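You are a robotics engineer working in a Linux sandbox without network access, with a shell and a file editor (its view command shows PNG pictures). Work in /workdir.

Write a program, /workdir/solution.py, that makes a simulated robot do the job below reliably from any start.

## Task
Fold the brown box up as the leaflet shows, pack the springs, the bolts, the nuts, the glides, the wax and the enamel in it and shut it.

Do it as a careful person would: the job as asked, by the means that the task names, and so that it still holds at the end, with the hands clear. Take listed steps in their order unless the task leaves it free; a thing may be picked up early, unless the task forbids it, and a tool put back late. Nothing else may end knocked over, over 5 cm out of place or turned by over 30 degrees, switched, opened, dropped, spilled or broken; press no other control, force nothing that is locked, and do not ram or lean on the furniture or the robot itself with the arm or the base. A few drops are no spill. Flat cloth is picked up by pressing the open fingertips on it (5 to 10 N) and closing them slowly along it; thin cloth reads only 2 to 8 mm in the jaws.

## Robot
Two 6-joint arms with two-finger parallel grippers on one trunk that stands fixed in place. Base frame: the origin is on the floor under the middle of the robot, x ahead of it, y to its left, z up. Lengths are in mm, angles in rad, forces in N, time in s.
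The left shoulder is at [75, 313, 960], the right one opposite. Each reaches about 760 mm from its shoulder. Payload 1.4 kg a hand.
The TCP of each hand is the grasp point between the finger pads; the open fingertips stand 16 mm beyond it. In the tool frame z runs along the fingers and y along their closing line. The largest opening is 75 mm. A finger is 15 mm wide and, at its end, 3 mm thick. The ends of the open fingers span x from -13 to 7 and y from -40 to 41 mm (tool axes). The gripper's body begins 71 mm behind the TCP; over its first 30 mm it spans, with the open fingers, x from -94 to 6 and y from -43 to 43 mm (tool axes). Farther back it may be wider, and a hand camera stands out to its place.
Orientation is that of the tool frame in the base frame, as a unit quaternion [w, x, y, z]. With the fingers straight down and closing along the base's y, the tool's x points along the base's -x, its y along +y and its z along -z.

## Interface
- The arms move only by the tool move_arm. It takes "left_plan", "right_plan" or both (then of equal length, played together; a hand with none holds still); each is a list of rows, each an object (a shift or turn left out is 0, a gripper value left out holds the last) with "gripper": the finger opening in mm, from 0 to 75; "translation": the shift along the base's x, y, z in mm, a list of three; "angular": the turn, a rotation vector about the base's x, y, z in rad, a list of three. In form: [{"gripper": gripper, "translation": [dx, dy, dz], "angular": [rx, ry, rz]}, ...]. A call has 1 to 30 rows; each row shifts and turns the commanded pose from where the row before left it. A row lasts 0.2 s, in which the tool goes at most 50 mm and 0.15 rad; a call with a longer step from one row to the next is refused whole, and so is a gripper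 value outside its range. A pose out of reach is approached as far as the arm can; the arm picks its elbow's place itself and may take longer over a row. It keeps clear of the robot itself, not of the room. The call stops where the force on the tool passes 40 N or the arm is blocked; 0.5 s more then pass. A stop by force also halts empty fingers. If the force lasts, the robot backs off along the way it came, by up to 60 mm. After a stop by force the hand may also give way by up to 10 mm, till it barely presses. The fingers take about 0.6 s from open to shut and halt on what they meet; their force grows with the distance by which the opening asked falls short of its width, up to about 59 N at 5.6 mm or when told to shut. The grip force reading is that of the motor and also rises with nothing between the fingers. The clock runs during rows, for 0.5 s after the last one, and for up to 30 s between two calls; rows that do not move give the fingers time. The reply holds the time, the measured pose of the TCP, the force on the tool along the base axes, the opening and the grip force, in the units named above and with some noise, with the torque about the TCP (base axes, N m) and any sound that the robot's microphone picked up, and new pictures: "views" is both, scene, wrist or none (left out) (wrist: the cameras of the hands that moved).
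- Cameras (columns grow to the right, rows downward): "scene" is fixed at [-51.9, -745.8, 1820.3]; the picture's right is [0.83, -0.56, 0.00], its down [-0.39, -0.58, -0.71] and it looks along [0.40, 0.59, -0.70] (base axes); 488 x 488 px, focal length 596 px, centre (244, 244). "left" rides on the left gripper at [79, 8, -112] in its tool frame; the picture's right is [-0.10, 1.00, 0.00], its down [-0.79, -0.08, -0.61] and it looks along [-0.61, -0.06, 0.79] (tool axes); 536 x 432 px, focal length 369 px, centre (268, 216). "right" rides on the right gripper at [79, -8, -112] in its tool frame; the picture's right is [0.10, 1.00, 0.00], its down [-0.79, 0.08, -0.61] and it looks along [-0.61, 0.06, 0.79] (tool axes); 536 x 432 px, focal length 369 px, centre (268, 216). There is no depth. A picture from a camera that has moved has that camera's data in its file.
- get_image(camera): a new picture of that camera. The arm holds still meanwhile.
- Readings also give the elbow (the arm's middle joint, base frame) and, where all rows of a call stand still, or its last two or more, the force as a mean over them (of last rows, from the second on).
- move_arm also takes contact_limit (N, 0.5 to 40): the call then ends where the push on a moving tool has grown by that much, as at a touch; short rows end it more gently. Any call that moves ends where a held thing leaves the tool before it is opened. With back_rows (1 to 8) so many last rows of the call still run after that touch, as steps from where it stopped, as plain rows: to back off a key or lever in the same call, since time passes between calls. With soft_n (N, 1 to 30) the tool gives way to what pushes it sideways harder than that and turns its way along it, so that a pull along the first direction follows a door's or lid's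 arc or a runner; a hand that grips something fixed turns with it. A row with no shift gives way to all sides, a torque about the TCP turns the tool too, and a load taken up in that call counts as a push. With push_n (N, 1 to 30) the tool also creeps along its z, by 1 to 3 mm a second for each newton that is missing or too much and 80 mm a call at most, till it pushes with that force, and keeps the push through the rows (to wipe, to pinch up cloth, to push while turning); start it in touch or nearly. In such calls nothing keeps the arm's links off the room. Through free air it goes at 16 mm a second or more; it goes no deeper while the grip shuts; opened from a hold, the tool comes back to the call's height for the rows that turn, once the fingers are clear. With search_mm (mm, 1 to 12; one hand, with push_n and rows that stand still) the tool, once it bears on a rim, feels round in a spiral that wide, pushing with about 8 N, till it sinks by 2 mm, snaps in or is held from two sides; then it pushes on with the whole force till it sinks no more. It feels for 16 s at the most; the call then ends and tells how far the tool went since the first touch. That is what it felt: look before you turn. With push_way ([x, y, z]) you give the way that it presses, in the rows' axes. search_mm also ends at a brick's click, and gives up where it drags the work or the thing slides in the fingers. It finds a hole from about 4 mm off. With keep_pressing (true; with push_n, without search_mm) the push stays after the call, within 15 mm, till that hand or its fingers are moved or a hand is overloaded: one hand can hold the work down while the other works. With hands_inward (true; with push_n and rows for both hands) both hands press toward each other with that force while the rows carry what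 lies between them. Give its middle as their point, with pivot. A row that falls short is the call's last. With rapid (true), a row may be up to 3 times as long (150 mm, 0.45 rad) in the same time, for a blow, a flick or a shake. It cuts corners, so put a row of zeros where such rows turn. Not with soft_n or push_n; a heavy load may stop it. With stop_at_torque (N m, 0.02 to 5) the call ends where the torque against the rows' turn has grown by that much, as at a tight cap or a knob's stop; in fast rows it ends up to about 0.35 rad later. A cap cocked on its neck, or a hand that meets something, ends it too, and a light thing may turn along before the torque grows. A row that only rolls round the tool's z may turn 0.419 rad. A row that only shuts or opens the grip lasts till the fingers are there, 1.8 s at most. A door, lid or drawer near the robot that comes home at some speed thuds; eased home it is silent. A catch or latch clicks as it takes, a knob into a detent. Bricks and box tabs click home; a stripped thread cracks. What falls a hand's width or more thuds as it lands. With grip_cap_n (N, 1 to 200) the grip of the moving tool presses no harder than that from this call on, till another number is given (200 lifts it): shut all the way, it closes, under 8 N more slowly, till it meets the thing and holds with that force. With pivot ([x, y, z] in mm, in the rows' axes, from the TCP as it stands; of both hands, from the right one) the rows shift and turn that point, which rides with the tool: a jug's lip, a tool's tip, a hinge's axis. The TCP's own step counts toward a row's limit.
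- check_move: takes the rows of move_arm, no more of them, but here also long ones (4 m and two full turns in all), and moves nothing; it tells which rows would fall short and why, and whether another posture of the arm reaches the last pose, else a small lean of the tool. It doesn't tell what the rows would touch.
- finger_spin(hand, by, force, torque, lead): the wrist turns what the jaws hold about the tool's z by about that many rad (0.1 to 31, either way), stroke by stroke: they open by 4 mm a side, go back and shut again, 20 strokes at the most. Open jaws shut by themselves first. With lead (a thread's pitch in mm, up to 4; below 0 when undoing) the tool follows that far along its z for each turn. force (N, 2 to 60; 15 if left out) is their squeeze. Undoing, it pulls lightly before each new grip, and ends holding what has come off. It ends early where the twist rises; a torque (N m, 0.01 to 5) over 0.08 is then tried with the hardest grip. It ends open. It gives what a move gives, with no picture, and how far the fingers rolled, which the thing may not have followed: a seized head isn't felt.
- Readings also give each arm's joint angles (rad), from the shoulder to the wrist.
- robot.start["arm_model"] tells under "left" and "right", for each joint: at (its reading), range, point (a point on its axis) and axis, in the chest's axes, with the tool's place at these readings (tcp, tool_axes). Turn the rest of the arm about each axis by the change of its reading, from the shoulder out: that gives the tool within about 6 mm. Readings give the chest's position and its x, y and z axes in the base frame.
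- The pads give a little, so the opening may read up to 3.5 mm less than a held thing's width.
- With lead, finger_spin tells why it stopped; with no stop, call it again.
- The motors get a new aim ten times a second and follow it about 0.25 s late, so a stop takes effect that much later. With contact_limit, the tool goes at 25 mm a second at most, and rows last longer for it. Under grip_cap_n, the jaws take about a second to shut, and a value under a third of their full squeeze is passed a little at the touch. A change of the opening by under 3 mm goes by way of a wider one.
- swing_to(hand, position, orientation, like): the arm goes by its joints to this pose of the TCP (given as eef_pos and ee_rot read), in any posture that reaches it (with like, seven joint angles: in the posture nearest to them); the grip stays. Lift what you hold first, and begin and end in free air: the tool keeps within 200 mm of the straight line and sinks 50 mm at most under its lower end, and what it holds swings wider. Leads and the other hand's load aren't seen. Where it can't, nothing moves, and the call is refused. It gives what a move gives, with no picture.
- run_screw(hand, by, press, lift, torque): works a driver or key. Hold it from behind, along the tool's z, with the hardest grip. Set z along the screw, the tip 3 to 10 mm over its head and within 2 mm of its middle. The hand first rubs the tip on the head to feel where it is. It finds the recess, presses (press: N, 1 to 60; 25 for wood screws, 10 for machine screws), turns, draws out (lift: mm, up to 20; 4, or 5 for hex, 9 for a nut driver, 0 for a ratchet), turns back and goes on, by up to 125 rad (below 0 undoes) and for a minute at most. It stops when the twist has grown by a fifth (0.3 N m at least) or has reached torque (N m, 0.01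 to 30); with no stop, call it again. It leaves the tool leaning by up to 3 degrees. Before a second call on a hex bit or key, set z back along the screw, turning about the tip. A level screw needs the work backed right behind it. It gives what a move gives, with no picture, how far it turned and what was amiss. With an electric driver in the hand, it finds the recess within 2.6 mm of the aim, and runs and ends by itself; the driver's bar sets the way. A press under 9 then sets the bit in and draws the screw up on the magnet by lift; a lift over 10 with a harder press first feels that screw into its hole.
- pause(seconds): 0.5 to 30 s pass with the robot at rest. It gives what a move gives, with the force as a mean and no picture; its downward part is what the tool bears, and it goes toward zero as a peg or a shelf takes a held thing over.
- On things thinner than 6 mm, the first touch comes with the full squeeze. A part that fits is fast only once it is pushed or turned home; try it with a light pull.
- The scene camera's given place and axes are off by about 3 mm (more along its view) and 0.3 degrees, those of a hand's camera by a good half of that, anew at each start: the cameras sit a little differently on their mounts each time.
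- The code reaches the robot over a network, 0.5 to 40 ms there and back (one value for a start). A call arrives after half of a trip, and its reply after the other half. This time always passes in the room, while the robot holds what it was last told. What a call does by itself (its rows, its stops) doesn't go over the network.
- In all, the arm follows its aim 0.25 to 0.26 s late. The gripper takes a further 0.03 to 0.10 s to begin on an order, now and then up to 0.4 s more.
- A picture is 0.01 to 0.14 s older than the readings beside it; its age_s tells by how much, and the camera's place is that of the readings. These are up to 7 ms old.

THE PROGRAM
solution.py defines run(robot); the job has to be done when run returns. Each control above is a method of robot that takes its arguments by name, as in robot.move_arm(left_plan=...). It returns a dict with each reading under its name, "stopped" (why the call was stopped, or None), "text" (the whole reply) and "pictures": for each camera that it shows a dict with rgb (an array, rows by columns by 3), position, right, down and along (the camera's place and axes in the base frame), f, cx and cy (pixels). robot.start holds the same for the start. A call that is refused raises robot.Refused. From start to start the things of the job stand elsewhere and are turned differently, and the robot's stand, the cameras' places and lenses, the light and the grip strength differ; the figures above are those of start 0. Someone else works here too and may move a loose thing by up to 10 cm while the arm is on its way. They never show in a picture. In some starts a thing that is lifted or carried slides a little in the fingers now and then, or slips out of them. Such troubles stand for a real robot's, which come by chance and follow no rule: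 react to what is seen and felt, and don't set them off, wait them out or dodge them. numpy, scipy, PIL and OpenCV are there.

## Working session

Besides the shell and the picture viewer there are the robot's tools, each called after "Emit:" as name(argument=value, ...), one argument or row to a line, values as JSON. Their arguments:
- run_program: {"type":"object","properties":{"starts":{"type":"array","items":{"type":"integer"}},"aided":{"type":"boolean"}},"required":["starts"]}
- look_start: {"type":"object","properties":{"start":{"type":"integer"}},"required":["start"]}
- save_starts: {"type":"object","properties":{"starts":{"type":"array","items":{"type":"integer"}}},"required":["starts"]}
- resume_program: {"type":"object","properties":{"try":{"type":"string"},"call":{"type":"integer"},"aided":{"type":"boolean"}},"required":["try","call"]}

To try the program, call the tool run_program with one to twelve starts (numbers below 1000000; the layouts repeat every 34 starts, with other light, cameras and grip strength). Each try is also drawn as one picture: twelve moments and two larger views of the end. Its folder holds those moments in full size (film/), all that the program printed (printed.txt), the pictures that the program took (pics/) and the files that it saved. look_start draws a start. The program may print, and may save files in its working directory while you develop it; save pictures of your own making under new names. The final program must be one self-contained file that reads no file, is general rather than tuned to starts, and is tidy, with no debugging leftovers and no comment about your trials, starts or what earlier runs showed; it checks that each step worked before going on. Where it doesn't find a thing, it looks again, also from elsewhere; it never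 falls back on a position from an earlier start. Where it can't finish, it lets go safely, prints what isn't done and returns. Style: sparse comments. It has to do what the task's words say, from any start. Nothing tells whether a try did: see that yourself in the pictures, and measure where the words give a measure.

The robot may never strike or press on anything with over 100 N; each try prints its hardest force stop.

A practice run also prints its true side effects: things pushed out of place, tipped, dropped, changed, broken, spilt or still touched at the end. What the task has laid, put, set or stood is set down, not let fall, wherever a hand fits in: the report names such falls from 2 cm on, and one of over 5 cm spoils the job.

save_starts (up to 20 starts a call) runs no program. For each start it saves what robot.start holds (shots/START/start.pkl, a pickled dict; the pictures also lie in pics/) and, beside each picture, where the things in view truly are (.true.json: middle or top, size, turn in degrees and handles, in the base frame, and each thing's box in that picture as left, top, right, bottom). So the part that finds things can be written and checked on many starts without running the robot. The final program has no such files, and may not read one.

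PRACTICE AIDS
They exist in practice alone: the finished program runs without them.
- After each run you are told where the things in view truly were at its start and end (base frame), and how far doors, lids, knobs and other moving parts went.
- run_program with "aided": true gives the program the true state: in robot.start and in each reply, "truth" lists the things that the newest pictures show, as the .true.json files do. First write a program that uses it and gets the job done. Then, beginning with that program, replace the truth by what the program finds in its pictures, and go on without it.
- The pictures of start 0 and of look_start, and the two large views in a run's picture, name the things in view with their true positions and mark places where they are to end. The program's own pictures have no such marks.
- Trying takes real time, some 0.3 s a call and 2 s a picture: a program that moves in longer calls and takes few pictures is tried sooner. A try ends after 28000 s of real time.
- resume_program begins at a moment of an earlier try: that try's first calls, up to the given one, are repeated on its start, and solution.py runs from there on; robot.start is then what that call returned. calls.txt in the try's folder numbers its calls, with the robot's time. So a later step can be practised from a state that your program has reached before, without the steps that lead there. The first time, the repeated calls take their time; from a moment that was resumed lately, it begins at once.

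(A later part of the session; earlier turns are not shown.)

Emit:
run_program(
  starts=[11],
  aided=true,
)

```text
start 11: the program ran to its end; ended at 20 s after 23 calls; force stops 0; side effects: none; picture: runs/003_start11/film.png
truly, at the start (base frame, mm): brown box middle [360.0, 102.0, 752.0], turned -180.0 degrees; springs middle [495.0, 463.0, 757.0], turned 150.0 degrees; brown box inside top [360.0, 100.0, 754.0], turned -180.0 degrees; bolts middle [313.0, 468.0, 757.0], turned -30.0 degrees; nuts middle [407.0, 363.0, 760.0], turned -55.0 degrees; glides middle [519.0, -400.0, 761.0], turned -78.0 degrees; wax middle [251.0, -451.0, 749.0], turned -102.0 degrees; enamel middle [350.0, -397.0, 760.0], turned 17.0 degrees; brown box lid flap middle [360.0, -253.0, 752.0], turned to 0.0 degrees (shut 90.0, open 0.0); brown box inner wall middle [360.0, 284.0, 752.0], turned to 0.0 degrees (shut 90.0, open 0.0); brown box wall top middle [360.0, 255.0, 752.0], turned to 0.0 degrees (shut 90.0, open 0.0); brown box right front ear middle [232.0, 224.0, 752.0], turned to -0.0 degrees (shut 90.0, open 0.0); brown box front wall middle [360.0, 225.0, 752.0], turned to -0.0 degrees (shut 90.0, open 0.0); brown box right lid wing middle [242.0, -143.0, 752.0], turned to 0.0 degrees (shut 90.0, open 0.0); brown box lid middle [360.0, -139.0, 752.0], turned to 0.0 degrees (shut 90.0, open 0.0); brown box left front ear middle [488.0, 224.0, 752.0], turned to -0.0 degrees (shut 90.0, open 0.0)
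truly, at the end (base frame, mm): brown box middle [360.0, 102.0, 752.0], turned -180.0 degrees; springs middle [495.0, 463.0, 757.0], turned 150.0 degrees; brown box inside top [360.0, 100.0, 754.0], turned -180.0 degrees; bolts middle [313.0, 468.0, 757.0], turned -30.0 degrees; nuts middle [407.0, 363.0, 760.0], turned -55.0 degrees; glides middle [519.0, -400.0, 761.0], turned -78.0 degrees; wax middle [251.0, -451.0, 749.0], turned -102.0 degrees; enamel middle [350.0, -397.0, 760.0], turned 17.0 degrees; brown box back wall middle [360.0, -21.0, 752.0], turned to -0.0 degrees (shut 90.0, open 0.0); packing board middle [360.0, 20.0, 745.0], turned -90.0 degrees; brown box right back ear middle [232.0, -21.0, 752.0], turned to 0.0 degrees (shut 90.0, open 0.0); brown box left back ear middle [488.0, -21.0, 752.0], turned to 0.0 degrees (shut 90.0, open 0.0); brown box right side middle [232.0, 102.0, 752.0], turned to 0.0 degrees (shut 90.0, open 0.0); brown box left side middle [488.0, 102.0, 752.0], turned to 0.0 degrees (shut 90.0, open 0.0); brown box lid middle [360.0, -139.0, 752.0], turned to 0.0 degrees (shut 90.0, open 0.0); brown box front wall middle [360.0, 225.0, 752.0], turned to -0.0 degrees (shut 90.0, open 0.0)
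truly, parts that move: brown box lid flap turns from 90 (shut) to 0 (open) degrees: 0 at the start, 0 to 0 on the way, 0 at the end; brown box inner wall turns from 90 (shut) to 0 (open) degrees: 0 at the start, 0 to 0 on the way, 0 at the end; brown box wall top turns from 90 (shut) to 0 (open) degrees: 0 at the start, 0 to 0 on the way, 0 at the end; brown box right front ear turns from 90 (shut) to 0 (open) degrees: -0 at the start, -0 to -0 on the way, -0 at the end; brown box front wall turns from 90 (shut) to 0 (open) degrees: -0 at the start, -0 to -0 on the way, -0 at the end; brown box right lid wing turns from 90 (shut) to 0 (open) degrees: 0 at the start, 0 to 0 on the way, 0 at the end; brown box lid turns from 90 (shut) to 0 (open) degrees: 0 at the start, 0 to 0 on the way, 0 at the end; brown box left front ear turns from 90 (shut) to 0 (open) degrees: -0 at the start, -0 to -0 on the way, -0 at the end
5  0.1] None
right cmd [ 540.  -98. 1012.] got [524.9, -166.5, 1009.0] rot err [-0.1  0.4 -0.3] None
right cmd [360. -98. 952.] got [347.9, -165.4, 950.5] rot err [-0.2 -0.6  0.7] None
[0, 100, 0] every row is in reach
[0, 150, 0] every row is in reach
[0, 200, 0] right hand would fall short: row 1 (row 1: joint 4 at its end (1 is at the shoulder); short by 10.0 mm and 0.0 rad; no clear posture reaches the last pose from here; it does with the tool turned by [0.262, 0.0, 0.0] rad about the base axes)
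[0, 300, 0] right hand would fall short: row 1 (row 1: joint 4 at its end (1 is at the shoulder); short by 110.0 mm and 0.0 rad; no clear posture reaches the last pose from here; it does with the tool turned by [0.192, -0.192, 0.0] rad about the base axes)
[0, 200, -150] every row is in reach
[100, 200, -150] right hand would fall short: row 1 (row 1: joint 4 at its end (1 is at the shoulder); short by 21.0 mm and 0.0 rad; no clear posture reaches the last pose from here; it does with the tool turned by [0.262, 0.0, 0.0] rad about the base axes)
[200, 0, -150] right hand would fall short: row 1 (row 1: joint 4 at its end (1 is at the shoulder); short by 22.0 mm and 0.0 rad; no clear posture reaches the last pose from here; it does with the tool turned by [0.192, -0.192, 0.0] rad about the base axes)
[300, 0, -150] right hand would fall short: row 1 (row 1: joint 4 at its end (1 is at the shoulder); short by 149.0 mm and 0.0 rad; no clear posture reaches the last pose from here)
right cmd [360. 102. 952.] got [350.7, 29.4, 949.4] rot err [ 1.4 -1.6  1. ] None
time: 20.3
left_eef_pos: [359.6, 422.5, 1000.9]
left_ee_rot: [0.004, -0.005, 1.0, -0.002]
left_contact_force: [-1.0, -0.9, -1.4]
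left_moment: [0.0, 0.01, 0.04]
left_grip_width: 74.8
left_finger_force: 0.0
left_joint angles: [-0.346, 0.363, 0.0, 1.311, 1.463, 1.566, -0.337]
left_elbow: [167.7, 339.1, 1207.2]
right_eef_pos: [350.7, 29.4, 949.4]
right_ee_rot: [0.014, -0.009, 1.0, 0.012]
right_contact_force: [-4.0, -3.2, -1.6]
right_moment: [0.09, -0.08, 0.02]
right_grip_width: 75.0
right_finger_force: 0.0
right_joint angles: [0.778, 0.829, 0.0, 0.771, 1.504, 1.573, 0.761]
right_elbow: [213.4, -153.0, 1138.4]
right hand out of reach, approached as far as the arm can: row 6 (row 6: joint 4 at its end (1 is at the shoulder); short by 9.0 mm and 0.0 rad)
right joints allow a turn about the tool's z of: [1.222, 0.0]
chest position: [0.0, -0.0, 960.0]
chest axes: [[1.0, 0.0, 0.0], [0.0, 1.0, 0.0], [0.0, 0.0, 1.0]]
```

```bash
cd /workdir/runs/003_start11; head -12 printed.txt | cut -c1-330; cd pics; ls; python3 - <<'E'
from PIL import Image
import glob
fs=[f for f in sorted(glob.glob('0*_left.png')+glob.glob('0*_right.png')) if not f.startswith('000')][:7]
print(fs)
W=Image.new('RGB',(536*3,432*3))
for k,f in enumerate(fs): W.paste(Image.open(f).rotate(180),((k%3)*536,(k//3)*432))
W.save('/workdir/pics/m.png')
E
```

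```text
left cmd [ 510.  132. 1082.] got [506.2, 133.1, 1079.8] rot err [ 0.1  0.7 -0.7] None
left cmd [ 590.  132. 1082.] got [591.9, 134.0, 1084.1] rot err [-0.3 -0.8  0.5] None
left cmd [ 590.   52. 1082.] got [592.1, 121.8, 1083.6] rot err [-0.4 -0.8 -0.5] None
[0, -100, 0] left hand would fall short: row 1 (row 1: the arm can't take that pose from this posture; short by 95.0 mm and 0.0 rad; no clear posture reaches the last pose from here; it does with the tool turned by [0.0, -0.524, 0.0] rad about the base axes)
[-100, -100, 0] every row is in reach
[-200, -100, 0] every row is in reach
[-200, -300, -100] left hand would fall short: row 1 (row 1: the arm can't take that pose from this posture; short by 57.0 mm and 0.0 rad; no clear posture reaches the last pose from here; it does with the tool turned by [-0.175, 0.0, -0.192] rad about the base axes)
[-200, -200, -200] every row is in reach
left cmd [ 360.  352. 1002.] got [360.5, 422.5, 1000.6] rot err [-0.1 -0.6  0.6] None
right cmd [ 510.  -98. 1082.] got [505.7, -98.9, 1081.6] rot err [-0.3  0.7  0.9] None
right cmd [ 590.  -98. 1082.] got [583.8, -97.1, 1089.8] rot err [ 1.2 -2.5 -0.4] None
right cmd [ 590.  -28. 1082.] got [577.5, -95.7, 1081.7] rot err [ 0.2 -0.5  0.1] None
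000_left.json
000_left.png
000_right.json
000_right.png
000_scene.json
000_scene.png
001_left.json
001_left.png
002_left.json
002_left.png
004_left.json
004_left.png
011_right.json
011_right.png
013_right.json
013_right.png
014_right.json
014_right.png
015_right.json
015_right.png
016_right.json
016_right.png
026_right.json
026_right.png
026_scene.json
026_scene.png
['001_left.png', '002_left.png', '004_left.png', '011_right.png', '013_right.png', '014_right.png', '015_right.png']
```

View /workdir/pics/m.png

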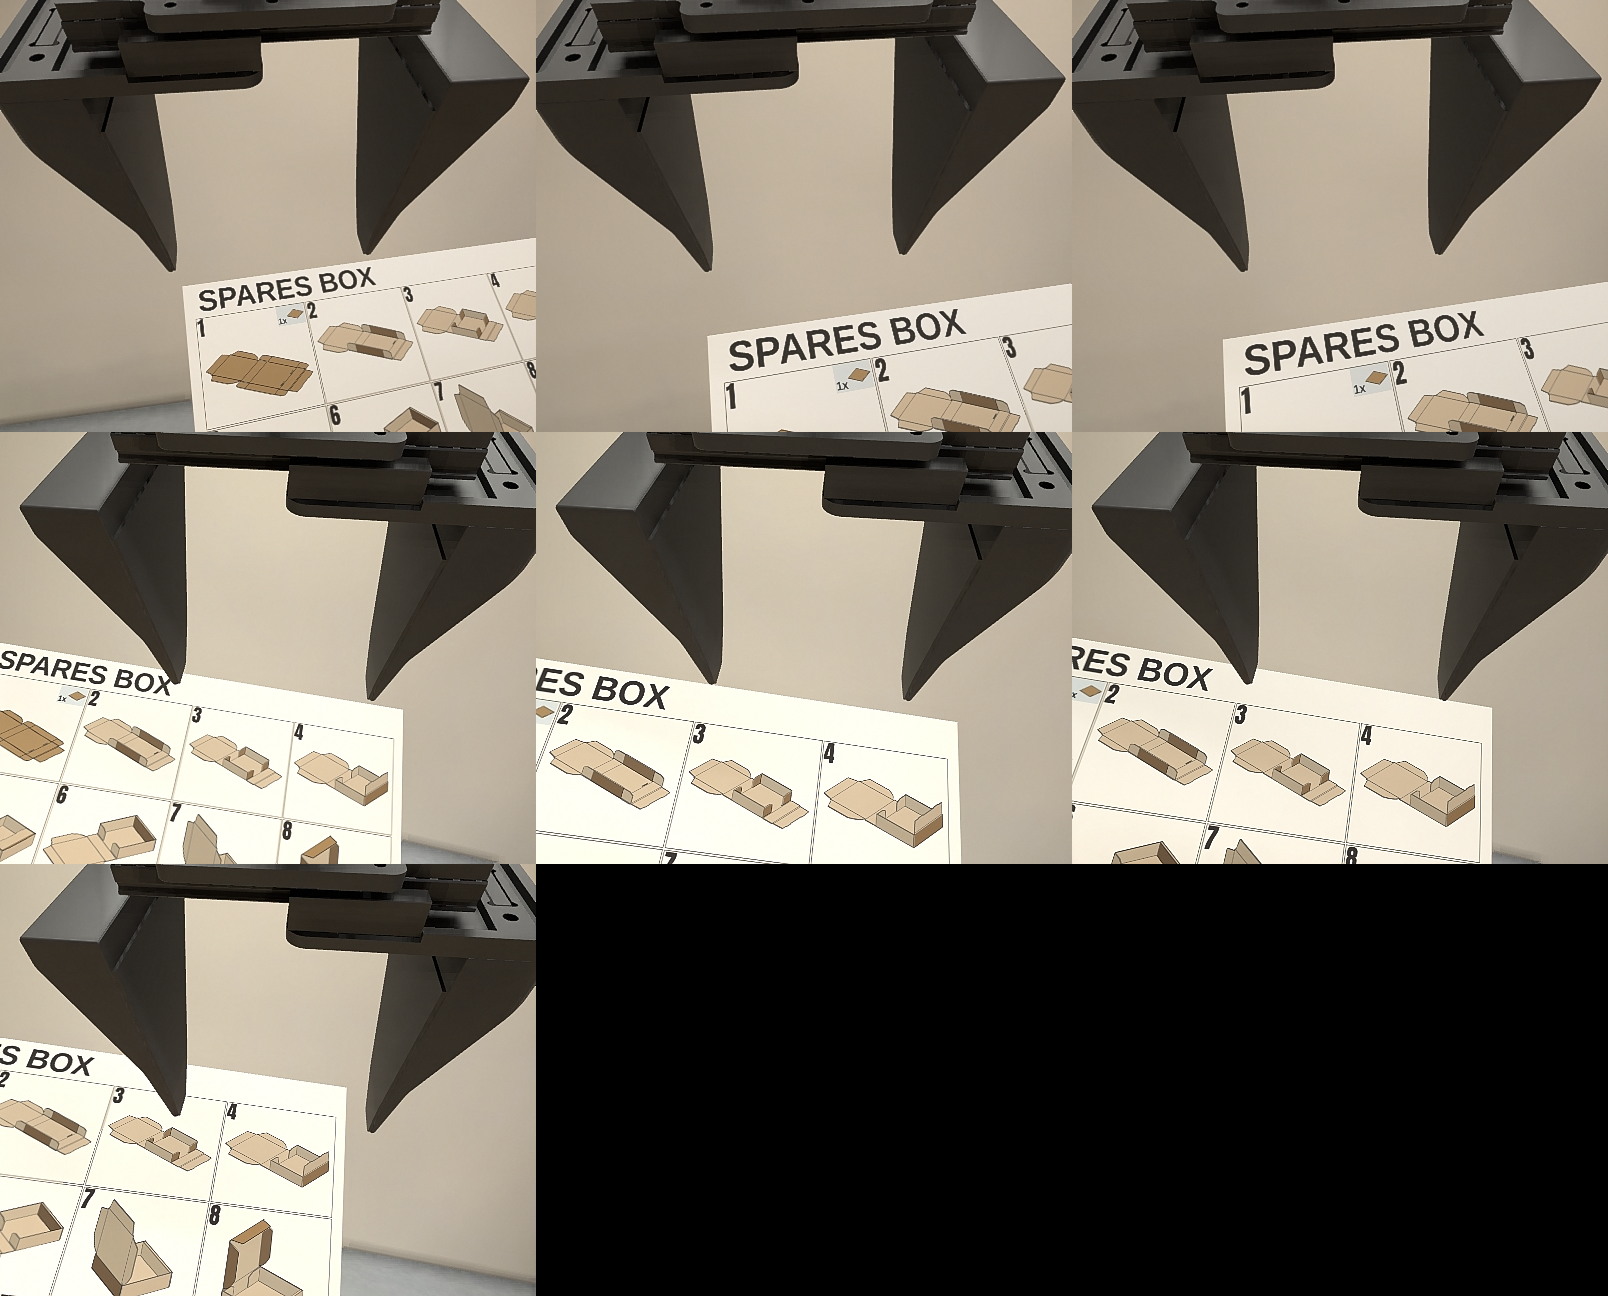

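```bash
cd /workdir; python3 - <<'E'
from PIL import Image
def crop(f,box,s): 
    i=Image.open(f).rotate(180).crop(box); return i.resize((int(i.width*s),int(i.height*s)),Image.BICUBIC)
a=crop('runs/003_start11/pics/013_right.png',(0,280,430,432),3.6)
b=crop('runs/002_start11/pics/004_left.png',(0,190,536,432),2.9)
c=crop('runs/003_start11/pics/015_right.png',(60,310,330,432),3.2)
d=crop('runs/002_start11/pics/002_left.png',(230,130,520,330),2.2)
W=Image.new('RGB',(1560,a.height+b.height+d.height))
W.paste(a,(0,0));W.paste(b,(0,a.height));W.paste(c,(0,a.height+b.height));W.paste(d,(c.width,a.height+b.height))
W.save('pics/m.png')
E
```

```text
(no output)
```

View /workdir/pics/m.png

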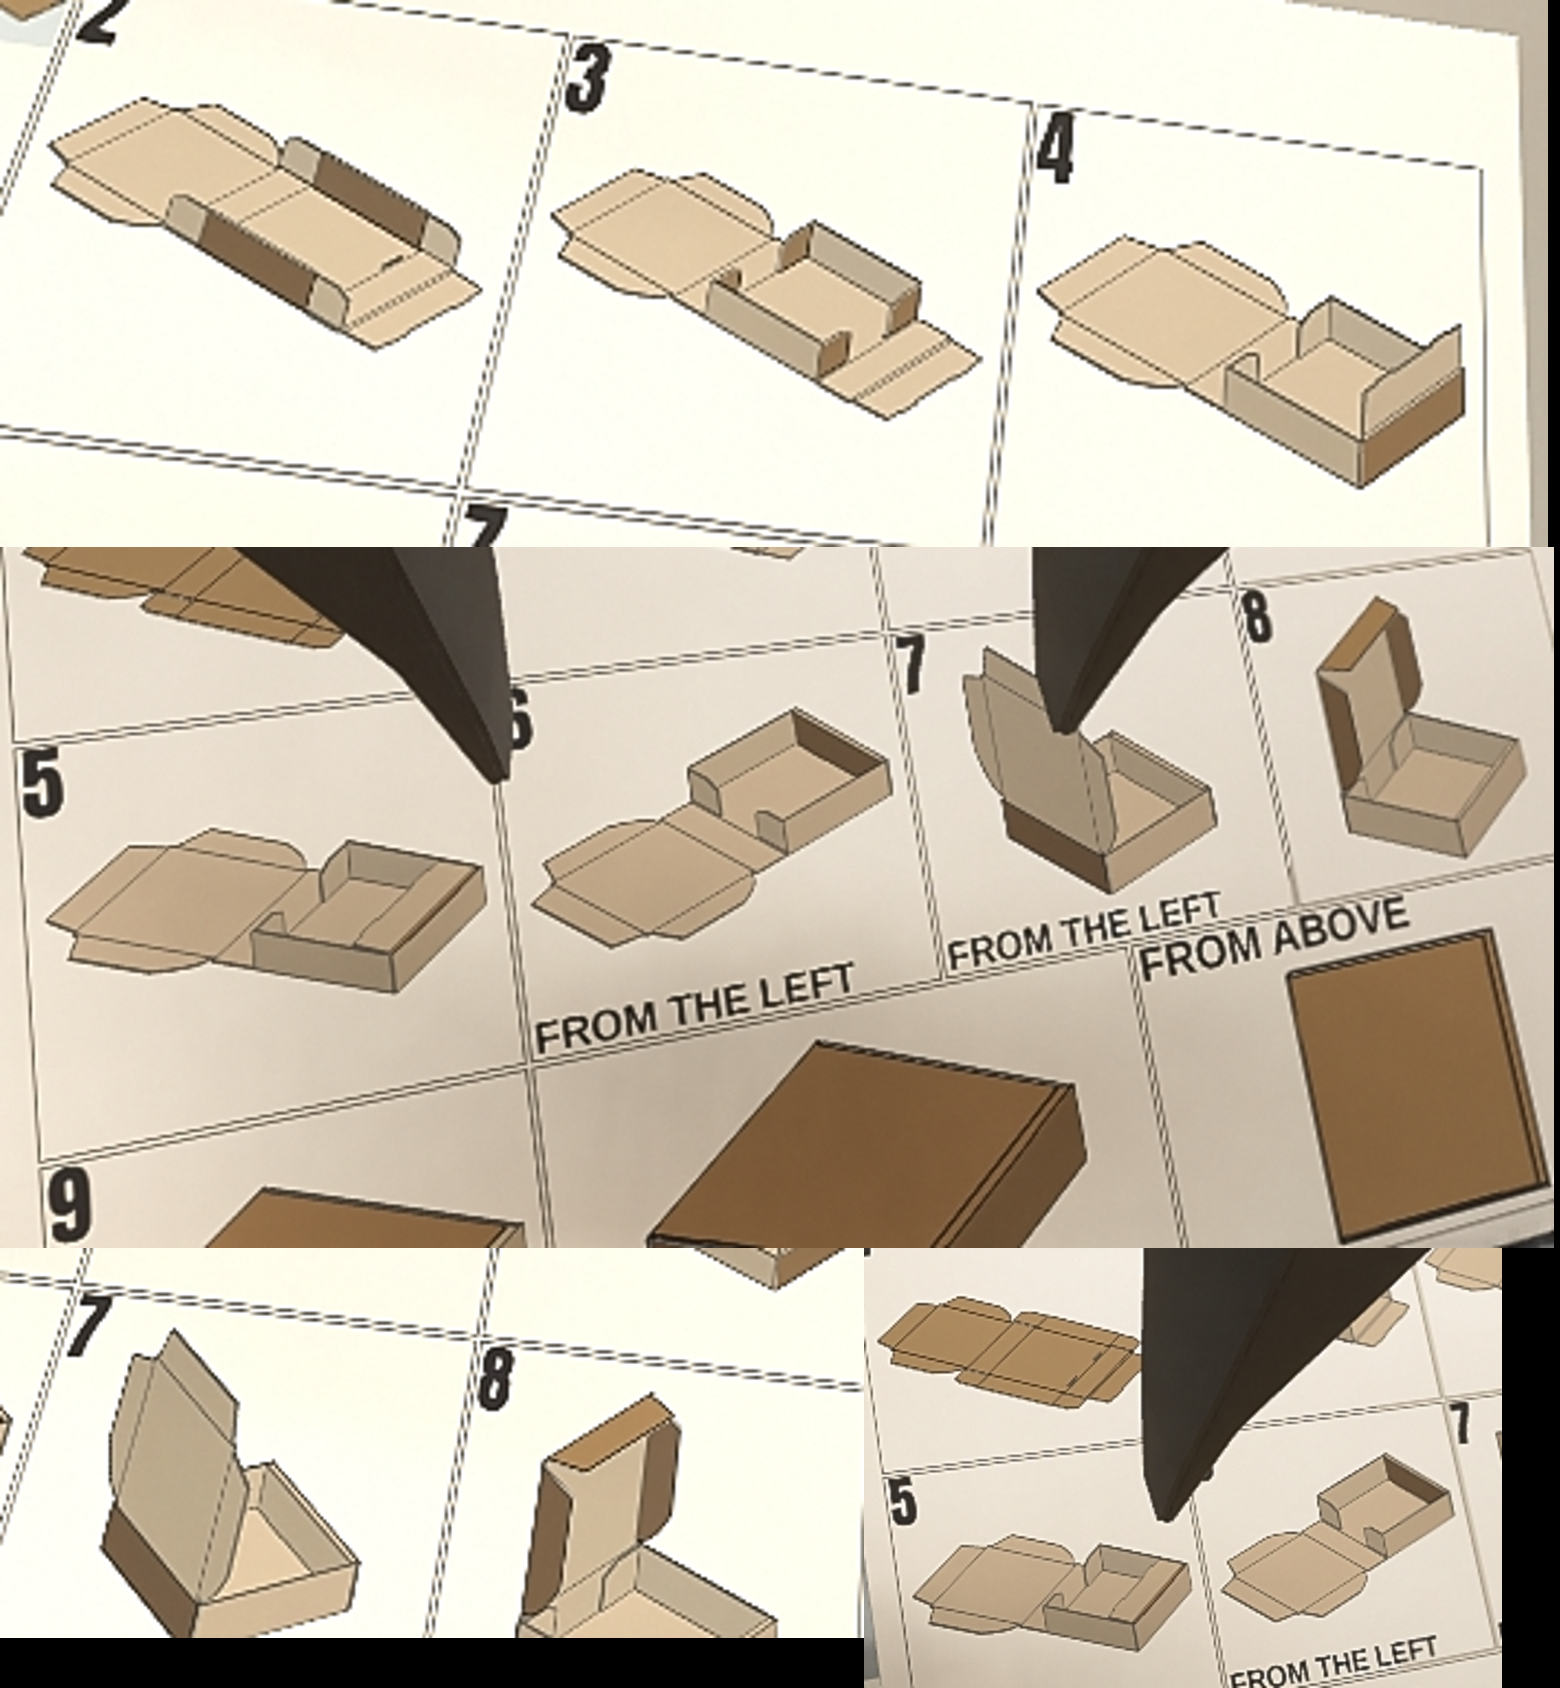

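```bash
cd /workdir; cat > dev/rect.py <<'E'
import numpy as np, cv2, pickle, json
def truth(i):
    T={}
    for c in ['scene','left','right']:
        for t in json.load(open(f'/workdir/shots/{i}/pics/000_{c}.true.json'))['things']: T[t['name']]=t
    return T
def proj(p,P):
    d=P-np.array(p['position']);z=d@np.array(p['along'])
    return np.stack([p['cx']+p['f']*(d@np.array(p['right']))/z,p['cy']+p['f']*(d@np.array(p['down']))/z],-1)
def rectify(p,c,yaw,z,xr,yr,s):
    ys=np.arange(yr[1],yr[0],-1/s);xs=np.arange(xr[1],xr[0],-1/s)
    Y,X=np.meshgrid(ys,xs)
    ca,sa=np.cos(yaw),np.sin(yaw)
    P=np.stack([c[0]+ca*X-sa*Y,c[1]+sa*X+ca*Y,np.full_like(X,z)],-1)
    uv=(proj(p,P)-.5).astype(np.float32)
    return cv2.remap(p['rgb'],uv[...,0],uv[...,1],cv2.INTER_CUBIC)
E
python3 - <<'E'
import sys;sys.path.insert(0,'/workdir/dev')
from rect import *
ims=[]
for i in range(20):
    s=pickle.load(open(f'/workdir/shots/{i}/start.pkl','rb'));b=truth(i)['brown box']
    ims.append(rectify(s['pictures']['scene'],b['centre'],np.radians(b['yaw']+180),753,(-260,320),(-620,480),1.5))
ref=cv2.cvtColor(ims[11],cv2.COLOR_RGB2GRAY)
out=[]
def hp(im):
    g=cv2.cvtColor(im,cv2.COLOR_RGB2GRAY).astype(np.float32);g=np.log(g+10)
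    return np.clip(cv2.GaussianBlur(g,(0,0),2)-cv2.GaussianBlur(g,(0,0),10),-.05,.05)
m=np.zeros(ref.shape,np.uint8);m[190:770,330:1350]=255
for k,im in enumerate(ims):
    W=np.eye(2,3,dtype=np.float32)
    r=cv2.matchTemplate(hp(im),hp(ims[11])[190:770,330:1350],cv2.TM_CCORR);_,_,_,l=cv2.minMaxLoc(r[160:220,300:360])
    W[:,2]=l[0]-30,l[1]-30
    try: cc,W=cv2.findTransformECC(hp(ims[11]),hp(im),W,cv2.MOTION_EUCLIDEAN,(3,50,1e-5),m,1)
    except Exception: continue
    print(k,round(cc,2),(W[:,2]/1.5).round(1),np.degrees(W[1,0]).round(2),end=' | ')
    out.append(cv2.warpAffine(im,W,im.shape[1::-1],flags=cv2.INTER_CUBIC+cv2.WARP_INVERSE_MAP))
a=np.median(out,0).astype(np.uint8).copy()
for y in range(-600,481,100):
    u=int((480-y)*1.5);cv2.line(a,(u,0),(u,12),(255,0,0));cv2.putText(a,str(y),(u+2,22),0,.45,(255,0,0))
for x in range(-200,321,100):
    v=int((320-x)*1.5);cv2.line(a,(0,v),(12,v),(255,0,0));cv2.putText(a,str(x),(14,v),0,.45,(255,0,0))
cv2.imwrite('/workdir/pics/m.png',a[...,::-1])
E
```

```text
0 0.41 [-5.3  7. ] -0.44 | 1 0.54 [ 4.3 -5.8] 0.3 | 2 0.79 [-6.  -7.7] 0.0 | 3 0.68 [-2.9 -6.7] 0.66 | 4 0.64 [-6.7  0.1] 0.1 | 5 0.7 [-1.6  3.5] -0.11 | 6 0.6 [ 1.3 -8.2] 0.15 | 7 0.53 [-6.3  4.3] -0.19 | 8 0.52 [ 5.1 -8.5] 0.01 | 9 0.58 [2.5 0.4] -0.34 | 10 0.58 [-2.9 -6.6] 0.15 | 11 1.0 [0. 0.] 0.0 | 12 0.68 [-2.  -9.9] 0.17 | 13 0.44 [  3.  -11.7] 0.17 | 14 0.75 [ -1.4 -10. ] 0.43 | 15 0.67 [-1.3  0.5] 0.07 | 16 0.43 [ 5.1 -9.5] 0.43 | 17 0.45 [ 0.  -1.4] 0.19 | 18 0.56 [  2.6 -20.7] 0.7 | 19 0.53 [ 0.9 -6.3] 0.52 | 
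```

View /workdir/pics/m.png

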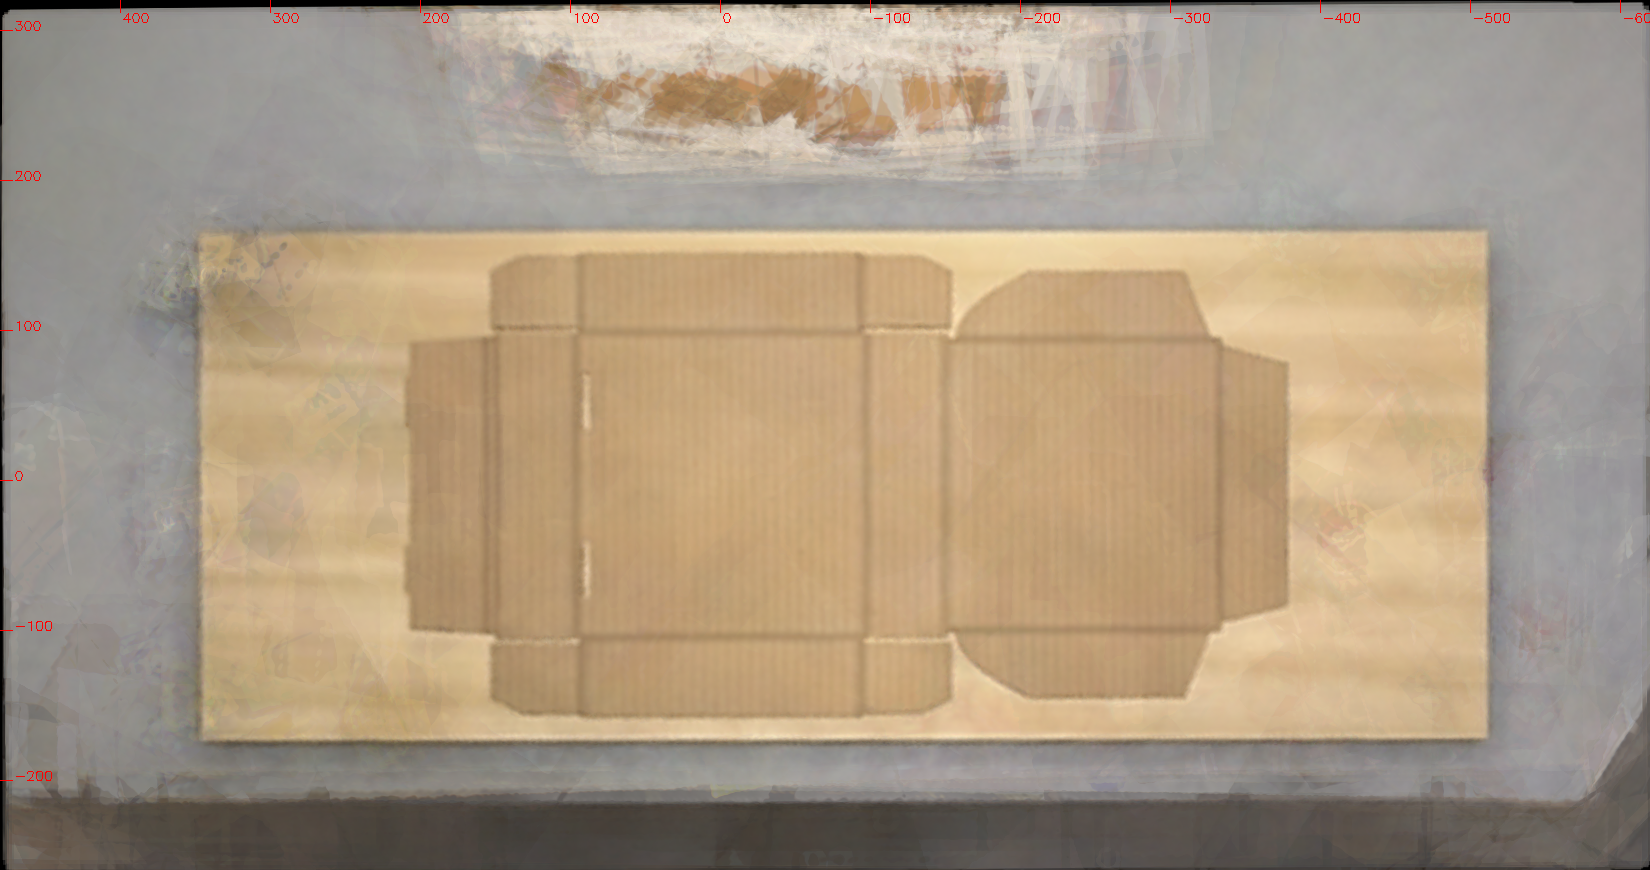

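```bash
cd /workdir; cat > dev/kin.py <<'E'
import numpy as np
import cv2
from scipy.spatial.transform import Rotation as Rot

DOWN = np.diag([-1.0, 1.0, -1.0])
LIMITS = np.array([[-2.58, 3.02], [-1.535, 2.059], [0.035, 3.054], [-1.535, 1.535], [0.035, 3.106], [-2.059, 2.059]])
UPPER, FORE, FORE_BEND, WRIST = 264.0, 252.3, 0.2403, 74.0
TCP_OFF = np.array([44.7, 0.0, 166.1])
SIGN = {'left': 1.0, 'right': -1.0}


def vec(*a):
    return np.array(a, float)


def turn(v):
    return cv2.Rodrigues(np.asarray(v, float))[0]


def log(R):
    return Rot.from_matrix(R).as_rotvec()


def rx(a): return turn([a, 0, 0])
def ry(a): return turn([0, a, 0])
def rz(a): return turn([0, 0, a])


def quat(q):
    return Rot.from_quat([q[1], q[2], q[3], q[0]]).as_matrix()


def chain(side, q):
    """Joint points, joint axes, TCP and tool axes for six joint angles."""
    s = SIGN[side]
    A = rz(-s * q[0])
    up, out, n = A[:, 2], A[:, 0], A[:, 1]
    p1 = vec(60, 300 * s, 960)
    p2 = p1 + 20 * out
    p3 = p2 + UPPER * (np.sin(q[1]) * out + np.cos(q[1]) * up)
    a = q[1] + q[2] - FORE_BEND
    p4 = p3 + FORE * (np.sin(a) * out + np.cos(a) * up)
    B = A @ ry(q[1] + q[2] + q[3])
    p5 = p4 + WRIST * B[:, 2]
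    C = B @ rx(-s * (q[4] - np.pi / 2))
    R = C @ rz(-s * q[5])
    axes = np.array([-s * up, n, n, n, -s * B[:, 0], -s * C[:, 2]])
    return np.array([p1, p2, p3, p4, p5, p5]), axes, p5 + R @ TCP_OFF, R


def fk(side, q):
    return chain(side, q)[2:]


def ik(side, p, R):
    """Joint angles for a tool pose and the margin (rad) to the nearest limit; below 0 it is out of reach."""
    s = SIGN[side]
    w = p - R @ TCP_OFF - vec(60, 300 * s, 960)
    az = np.arctan2(w[1], w[0])
    A = rz(az)
    z = A.T @ R[:, 2]
    pitch = np.arctan2(z[0], z[2]) % (2 * np.pi)
    yaw = -np.arcsin(np.clip(z[1], -1, 1))
    M = (A @ ry(pitch) @ rx(yaw)).T @ R
    r = np.hypot(w[0], w[1]) - 20 - WRIST * np.sin(pitch)
    h = w[2] - WRIST * np.cos(pitch)
    d = np.hypot(r, h)
    bend = np.arccos(np.clip((d * d - UPPER ** 2 - FORE ** 2) / (2 * UPPER * FORE), -1, 1))
    q2 = np.arctan2(r, h) - np.arctan2(FORE * np.sin(bend), UPPER + FORE * np.cos(bend))
    q3 = bend + FORE_BEND
    q = vec(-s * az, q2, q3, pitch - q2 - q3, np.pi / 2 - s * yaw, -s * np.arctan2(M[1, 0], M[0, 0]))
    margin = min((q - LIMITS[:, 0]).min(), (LIMITS[:, 1] - q).min(), (UPPER + FORE - 6 - d) / 150)
    return q, margin
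E
python3 - <<'E'
import sys;sys.path.insert(0,'/workdir/dev')
from kin import *
import pickle
np.set_printoptions(precision=3,suppress=True,linewidth=200)
data=[('left',[0.555, 0.271, 0.0, 1.45, 0.988, 1.817, 0.489],[417.2, 103.2, 1002.4],[0.245, 0.005, 0.97, -0.002]),('right',[0.778, 0.829, 0.0, 0.771, 1.504, 1.573, 0.761],[350.7, 29.4, 949.4],[0.014, -0.009, 1.0, 0.012])]
for i in (0,1,7):
    s=pickle.load(open(f'/workdir/shots/{i}/start.pkl','rb'))
    for n in ('left','right'): data.append((n,s[n+'_joint angles'],s[n+'_eef_pos'],s[n+'_ee_rot']))
for n,q,p,r in data:
    q=np.delete(q,2);P,R=fk(n,q)
    print(n,P-p,np.degrees(log(R@quat(r).T)),ik(n,P,R)[0]-q)
E
```

```text
left [-0.839 -0.475  0.041] [-0.009  0.054 -0.079] [ 0.  0. -0.  0.  0.  0.]
right [-0.073 -0.279  0.612] [ 0.034 -0.03  -0.06 ] [ 0. -0.  0. -0.  0. -0.]
left [-0.882 -0.05   0.34 ] [-0.053 -0.05   0.057] [-0. -0.  0. -0.  0. -0.]
right [-0.822 -0.125  0.371] [-0.031  0.02  -0.055] [-0. -0.  0. -0.  0. -0.]
left [-0.48  -0.044  0.109] [-0.008  0.055 -0.116] [ 0.  0. -0.  0.  0. -0.]
right [-0.674 -0.035  0.463] [-0.045  0.022  0.   ] [ 0. -0.  0. -0.  0.  0.]
left [-0.531 -0.057  0.468] [-0.003  0.051  0.056] [ 0. -0.  0. -0.  0.  0.]
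right [-0.613 -0.415  0.214] [-0.005  0.125  0.002] [-0. -0. -0.  0.  0. -0.]
```

```bash
cd /workdir; sed -i 's/TCP_OFF = np.array(\[44.7, 0.0, 166.1\])/TCP_OFF = np.array([44.0, 0.0, 166.4])/' dev/kin.py
cat > dev/harness.py <<'E'


import pickle as _pk


class _Logged:
    def __init__(self, robot):
        self._r = robot
        self.start = robot.start
        self.Refused = robot.Refused
        self._f = open('log.pkl', 'wb')
        self.n = 0
        self.truth = {}
        self._note('start', {}, robot.start)

    def _note(self, name, kw, out):
        o = dict(out)
        o['pictures'] = {c: {**{k: v for k, v in p.items() if k != 'rgb'}, 'png': cv2.imencode('.png', p['rgb'])[1]}
                         for c, p in out.get('pictures', {}).items()}
        for t in out.get('truth', []) or []:
            self.truth[t['name'].replace('brown box ', '')] = t
        _pk.dump((self.n, name, kw, o), self._f)
        self._f.flush()

    def mark(self, label, **data):
        _pk.dump((self.n, 'mark', dict(label=label, **data), {}), self._f)
        self._f.flush()

    def __getattr__(self, name):
        fn = getattr(self._r, name)

        def call(**kw):
            out = fn(**kw)
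            self.n += 1
            self._note(name, kw, out)
            return out
        return call


_run = run


def run(robot):
    np.set_printoptions(precision=1, suppress=True, linewidth=200)
    _run(_Logged(robot))
E
cat > dev/rig0.py <<'E'


class Rig:
    def __init__(self, robot):
        self.robot = robot
        self.last = robot.start
        self.cmd = {s: self.read(s) for s in SIGN}

    def read(self, s):
        return vec(*self.last[s + '_eef_pos']), quat(self.last[s + '_ee_rot'])

    def q(self, s):
        return np.delete(self.last[s + '_joint angles'], 2)

    def go(self, left=None, right=None, step=35, rot=.12, rest=1, views='none', **kw):
        plans = {}
        goals = {s: g for s, g in (('left', left), ('right', right)) if g is not None}
        goals = {s: g if isinstance(g, list) else [g] for s, g in goals.items()}
        for s in goals: plans[s] = []
        for k in range(max(len(g) for g in goals.values())):
            seg = {}
            for s, g in goals.items():
                w = g[min(k, len(g) - 1)]
                seg[s] = (w[0] - self.cmd[s][0], log(w[1] @ self.cmd[s][1].T), w[2] if len(w) > 2 else None)
                self.cmd[s] = (vec(*w[0]), w[1])
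            n = int(max(1, *[np.ceil(max(np.linalg.norm(d) / step, np.linalg.norm(a) / rot)) for d, a, _ in seg.values()]))
            for s, (d, a, g) in seg.items():
                row = {'translation': (d / n).tolist(), 'angular': (a / n).tolist()}
                if g is not None: row['gripper'] = float(g)
                plans[s] += [row] * n
        for s in plans: plans[s] += [{}] * rest
        n = len(next(iter(plans.values())))
        for i in range(0, n, 30):
            self.last = self.robot.move_arm(**{s + '_plan': p[i:i + 30] for s, p in plans.items()}, views=views if i + 30 >= n else 'none', **kw)
            short = [k for k in self.last if 'out of reach' in k]
            if self.last['stopped'] or short:
                print('STOP', self.last['stopped'], [(k, self.last[k]) for k in short])
                for s in plans: self.cmd[s] = self.read(s)
                break
        return self.last
E
cat > dev/exp_cal.py <<'E'


def run(robot):
    rig = Rig(robot)
    c = vec(*robot.truth['brown box']['centre'])
    rng = np.random.default_rng(int(c[0] + c[1]))
    park = {'left': (vec(230, 500, 980), DOWN), 'right': (vec(230, -500, 980), DOWN)}
    rig.go(**park, views='both')
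    for s in ('left', 'right'):
        n = 0
        while n < 22:
            p = c + vec(rng.uniform(-190, 110), rng.uniform(-350, 300), rng.uniform(70, 200))
            R = turn([rng.uniform(-.8, .8), rng.uniform(-.8, .5), 0]) @ rz(rng.uniform(-1.7, 1.7)) @ DOWN
            cam = p + R @ vec(79, 0, -112)
            d = R @ vec(-.35, 0, .94)
            if d[2] > -.6 or cam[2] < 880: continue
            hit = cam + d * (752 - cam[2]) / d[2] - c
            if abs(hit[0]) > 130 or not -350 < hit[1] < 200 or np.linalg.norm(hit + c - cam) < 230: continue
            if (p + R @ vec(-94, 0, -71))[2] < 840: continue
            if max((p + R @ vec(x, 0, z))[0] for x, z in ((-94, -71), (-50, -240), (79, -112))) > c[0] + 170: continue
            p0, R0 = rig.cmd[s]
            w = log(R @ R0.T)
            if min(ik(s, p0 + (p - p0) * t, turn(w * t) @ R0)[1] for t in np.linspace(.05, 1, 12)) < .1: continue
            if ik(s, p, R)[0][1] < -.1: continue
            if np.linalg.norm(w) > 1.6: continue
            rig.go(**{s: (p, R, 0)}, rest=2, views='wrist', step=45, rot=.14)
            n += 1
        rig.go(**{s: (rig.cmd[s][0] + [0, 0, 60], rig.cmd[s][1])})
        rig.go(**{s: park[s]})
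E
cat > dev/build.sh <<'E'
#!/bin/bash
cd /workdir/dev; cat "$@" > ../solution.py; python3 -m py_compile ../solution.py
E
chmod +x dev/build.sh; dev/build.sh kin.py rig0.py exp_cal.py harness.py
```

```text
(no output)
```

Emit:
run_program(
  starts=[11,1],
  aided=true,
)

```text
start 11: the program ran to its end; ended at 115 s after 49 calls; force stops 0; side effects: none; picture: runs/004_start11/film.png
truly, at the start (base frame, mm): brown box middle [360.0, 102.0, 752.0], turned -180.0 degrees; springs middle [495.0, 463.0, 757.0], turned 150.0 degrees; brown box inside top [360.0, 100.0, 754.0], turned -180.0 degrees; bolts middle [313.0, 468.0, 757.0], turned -30.0 degrees; nuts middle [407.0, 363.0, 760.0], turned -55.0 degrees; glides middle [519.0, -400.0, 761.0], turned -78.0 degrees; wax middle [251.0, -451.0, 749.0], turned -102.0 degrees; enamel middle [350.0, -397.0, 760.0], turned 17.0 degrees; brown box lid flap middle [360.0, -253.0, 752.0], turned to 0.0 degrees (shut 90.0, open 0.0); brown box inner wall middle [360.0, 284.0, 752.0], turned to 0.0 degrees (shut 90.0, open 0.0); brown box wall top middle [360.0, 255.0, 752.0], turned to 0.0 degrees (shut 90.0, open 0.0); brown box right front ear middle [232.0, 224.0, 752.0], turned to -0.0 degrees (shut 90.0, open 0.0); brown box front wall middle [360.0, 225.0, 752.0], turned to -0.0 degrees (shut 90.0, open 0.0); brown box right lid wing middle [242.0, -143.0, 752.0], turned to 0.0 degrees (shut 90.0, open 0.0); brown box lid middle [360.0, -139.0, 752.0], turned to 0.0 degrees (shut 90.0, open 0.0); brown box left front ear middle [488.0, 224.0, 752.0], turned to -0.0 degrees (shut 90.0, open 0.0)
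truly, at the end (base frame, mm): brown box middle [360.0, 102.0, 752.0], turned -180.0 degrees; springs middle [495.0, 463.0, 757.0], turned 150.0 degrees; brown box inside top [360.0, 100.0, 754.0], turned -180.0 degrees; bolts middle [313.0, 468.0, 757.0], turned -30.0 degrees; nuts middle [407.0, 363.0, 760.0], turned -55.0 degrees; glides middle [519.0, -400.0, 761.0], turned -78.0 degrees; wax middle [251.0, -451.0, 749.0], turned -102.0 degrees; enamel middle [350.0, -397.0, 760.0], turned 17.0 degrees; brown box inner wall middle [360.0, 284.0, 752.0], turned to 0.0 degrees (shut 90.0, open 0.0); brown box lid flap middle [360.0, -253.0, 752.0], turned to 0.0 degrees (shut 90.0, open 0.0); brown box right front ear middle [232.0, 224.0, 752.0], turned to -0.0 degrees (shut 90.0, open 0.0); brown box wall top middle [360.0, 255.0, 752.0], turned to 0.0 degrees (shut 90.0, open 0.0); brown box front wall middle [360.0, 225.0, 752.0], turned to -0.0 degrees (shut 90.0, open 0.0); brown box right lid wing middle [242.0, -143.0, 752.0], turned to 0.0 degrees (shut 90.0, open 0.0); brown box left front ear middle [488.0, 224.0, 752.0], turned to -0.0 degrees (shut 90.0, open 0.0); brown box lid middle [360.0, -139.0, 752.0], turned to 0.0 degrees (shut 90.0, open 0.0)
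truly, parts that move: brown box lid flap turns from 90 (shut) to 0 (open) degrees: 0 at the start, 0 to 0 on the way, 0 at the end; brown box inner wall turns from 90 (shut) to 0 (open) degrees: 0 at the start, 0 to 0 on the way, 0 at the end; brown box wall top turns from 90 (shut) to 0 (open) degrees: 0 at the start, 0 to 0 on the way, 0 at the end; brown box right front ear turns from 90 (shut) to 0 (open) degrees: -0 at the start, -0 to -0 on the way, -0 at the end; brown box front wall turns from 90 (shut) to 0 (open) degrees: -0 at the start, -0 to -0 on the way, -0 at the end; brown box right lid wing turns from 90 (shut) to 0 (open) degrees: 0 at the start, 0 to 0 on the way, 0 at the end; brown box lid turns from 90 (shut) to 0 (open) degrees: 0 at the start, 0 to 0 on the way, 0 at the end; brown box left front ear turns from 90 (shut) to 0 (open) degrees: -0 at the start, -0 to -0 on the way, -0 at the end

start 1: the program ran to its end; ended at 120 s after 49 calls; force stops 0; side effects: none; picture: runs/004_start1/film.png
truly, at the start (base frame, mm): brown box middle [410.0, 52.0, 752.0], turned -180.0 degrees; springs middle [481.0, 409.0, 758.0], turned 53.0 degrees; brown box inside top [410.0, 50.0, 754.0], turned -180.0 degrees; bolts middle [496.0, 303.0, 761.0], turned -168.0 degrees; nuts middle [306.0, 376.0, 760.0], turned -105.0 degrees; glides middle [439.0, -501.0, 750.0], turned 39.0 degrees; wax middle [327.0, -497.0, 749.0], turned 58.0 degrees; enamel middle [229.0, -350.0, 756.0], turned 42.0 degrees; brown box right side middle [282.0, 52.0, 752.0], turned to 0.0 degrees (shut 90.0, open 0.0); brown box right front ear middle [282.0, 174.0, 752.0], turned to -0.0 degrees (shut 90.0, open 0.0); brown box right back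 ear middle [282.0, -71.0, 752.0], turned to 0.0 degrees (shut 90.0, open 0.0); brown box front wall middle [410.0, 175.0, 752.0], turned to -0.0 degrees (shut 90.0, open 0.0); brown box lid flap middle [410.0, -303.0, 752.0], turned to 0.0 degrees (shut 90.0, open 0.0); brown box wall top middle [410.0, 205.0, 752.0], turned to 0.0 degrees (shut 90.0, open 0.0); brown box inner wall middle [410.0, 234.0, 752.0], turned to 0.0 degrees (shut 90.0, open 0.0); packing board middle [410.0, -30.0, 745.0], turned -90.0 degrees
truly, at the end (base frame, mm): brown box middle [410.0, 52.0, 752.0], turned -180.0 degrees; springs middle [481.0, 409.0, 758.0], turned 53.0 degrees; brown box inside top [410.0, 50.0, 754.0], turned -180.0 degrees; bolts middle [496.0, 303.0, 761.0], turned -168.0 degrees; nuts middle [306.0, 376.0, 760.0], turned -105.0 degrees; glides middle [439.0, -501.0, 750.0], turned 39.0 degrees; wax middle [327.0, -497.0, 749.0], turned 58.0 degrees; enamel middle [229.0, -350.0, 756.0], turned 42.0 degrees; brown box lid flap middle [410.0, -303.0, 752.0], turned to 0.0 degrees (shut 90.0, open 0.0); brown box inner wall middle [410.0, 234.0, 752.0], turned to 0.0 degrees (shut 90.0, open 0.0); brown box right lid wing middle [292.0, -193.0, 752.0], turned to 0.0 degrees (shut 90.0, open 0.0); brown box right front ear middle [282.0, 174.0, 752.0], turned to -0.0 degrees (shut 90.0, open 0.0); brown box wall top middle [410.0, 205.0, 752.0], turned to 0.0 degrees (shut 90.0, open 0.0); brown box lid middle [410.0, -189.0, 752.0], turned to 0.0 degrees (shut 90.0, open 0.0); brown box front wall middle [410.0, 175.0, 752.0], turned to -0.0 degrees (shut 90.0, open 0.0)
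truly, parts that move: brown box right side turns from 90 (shut) to 0 (open) degrees: 0 at the start, 0 to 0 on the way, 0 at the end; brown box right front ear turns from 90 (shut) to 0 (open) degrees: -0 at the start, -0 to -0 on the way, -0 at the end; brown box right back ear turns from 90 (shut) to 0 (open) degrees: 0 at the start, 0 to 0 on the way, 0 at the end; brown box front wall turns from 90 (shut) to 0 (open) degrees: -0 at the start, -0 to -0 on the way, -0 at the end; brown box lid flap turns from 90 (shut) to 0 (open) degrees: 0 at the start, 0 to 0 on the way, 0 at the end; brown box wall top turns from 90 (shut) to 0 (open) degrees: 0 at the start, 0 to 0 on the way, 0 at the end; brown box inner wall turns from 90 (shut) to 0 (open) degrees: 0 at the start, 0 to 0 on the way, 0 at the end; brown box right lid wing turns from 90 (shut) to 0 (open) degrees: 0 at the start, 0 to 0 on the way, 0 at the end
```

```bash
cd /workdir; ls runs runs/*start1 | head -20; cat runs/*_start1/printed.txt
```

```text
runs:
002_start11
003_start11
004_start1
004_start11

runs/004_start1:
calls.txt
film
film.png
log.pkl
pics
printed.txt
solution.py
```

```bash
cd /workdir; cat > dev/tools.py <<'E'
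import sys,pickle,glob,cv2,numpy as np
sys.path.insert(0,'/workdir/dev')
np.set_printoptions(precision=1,suppress=True,linewidth=200)
def rundir(r):
    r=str(r)
    return sorted(glob.glob(f'/workdir/runs/{r}*'))[-1] if not r.startswith('/') else r
def load(r):
    d=rundir(r) if not glob.glob(f'/workdir/runs/{r}') else f'/workdir/runs/{r}'
    f=open(d+'/log.pkl','rb');out=[]
    while True:
        try: n,name,kw,o=pickle.load(f)
        except EOFError: break
        for p in o.get('pictures',{}).values(): p['rgb']=cv2.imdecode(p.pop('png'),1)
        out.append((n,name,kw,o))
    return out
def sheet(ims,cols=3,scale=1.,out='/workdir/pics/m.png',labels=None):
    ims=[cv2.resize(i,None,fx=scale,fy=scale,interpolation=cv2.INTER_AREA if scale<1 else cv2.INTER_CUBIC) for i in ims]
    h=max(i.shape[0] for i in ims);w=max(i.shape[1] for i in ims)
    W=np.zeros((h*((len(ims)+cols-1)//cols),w*cols,3),np.uint8)
    for k,i in enumerate(ims):
        if i.ndim==2: i=np.dstack([i]*3)
        i=np.ascontiguousarray(i)
        if labels: cv2.putText(i,str(labels[k]),(3,14),0,.5,(255,255,0),1,cv2.LINE_AA)
        W[(k//cols)*h:(k//cols)*h+i.shape[0],(k%cols)*w:(k%cols)*w+i.shape[1]]=i
    cv2.imwrite(out,W[...,::-1])
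E
python3 - <<'E'
import sys;sys.path.insert(0,'/workdir/dev')
from tools import *
from rect import proj
half=[(0,206),(96,206),(97,156),(101,150),(101,96),(104,93),(104,153),(142,153),(152.5,132),(154.5,93),(154.5,-93),(152.5,-132),(142,-153),(104,-153),(101,-150),(97,-155),(108,-163),(122,-177),(142,-205),(142,-310),(97,-326),(97,-333),(92,-333),(81,-378),(0,-378)]
out=np.array(half+[(-x,y) for x,y in half[::-1]]);board=np.array([(170,348),(170,-512),(-170,-512),(-170,348),(170,348)])
L=load('004_start1');c=np.array([410,52,0.])
ims=[]
for n,name,kw,o in L[2::4]:
    for cam,p in o['pictures'].items():
        im=p['rgb'].copy()
        for poly,z in ((out,754),(board,751)):
            for a,b in zip(poly[:-1],poly[1:]):
                P=np.c_[np.linspace(a,b,30),np.full(30,z)]+c
                P=P[(P-p['position'])@p['along']>20]
                if len(P): cv2.polylines(im,[proj(p,P).astype(np.int32)],False,(255,0,255))
        ims.append(im)
sheet(ims[:9],3)
E
```

```text
(no output)
```

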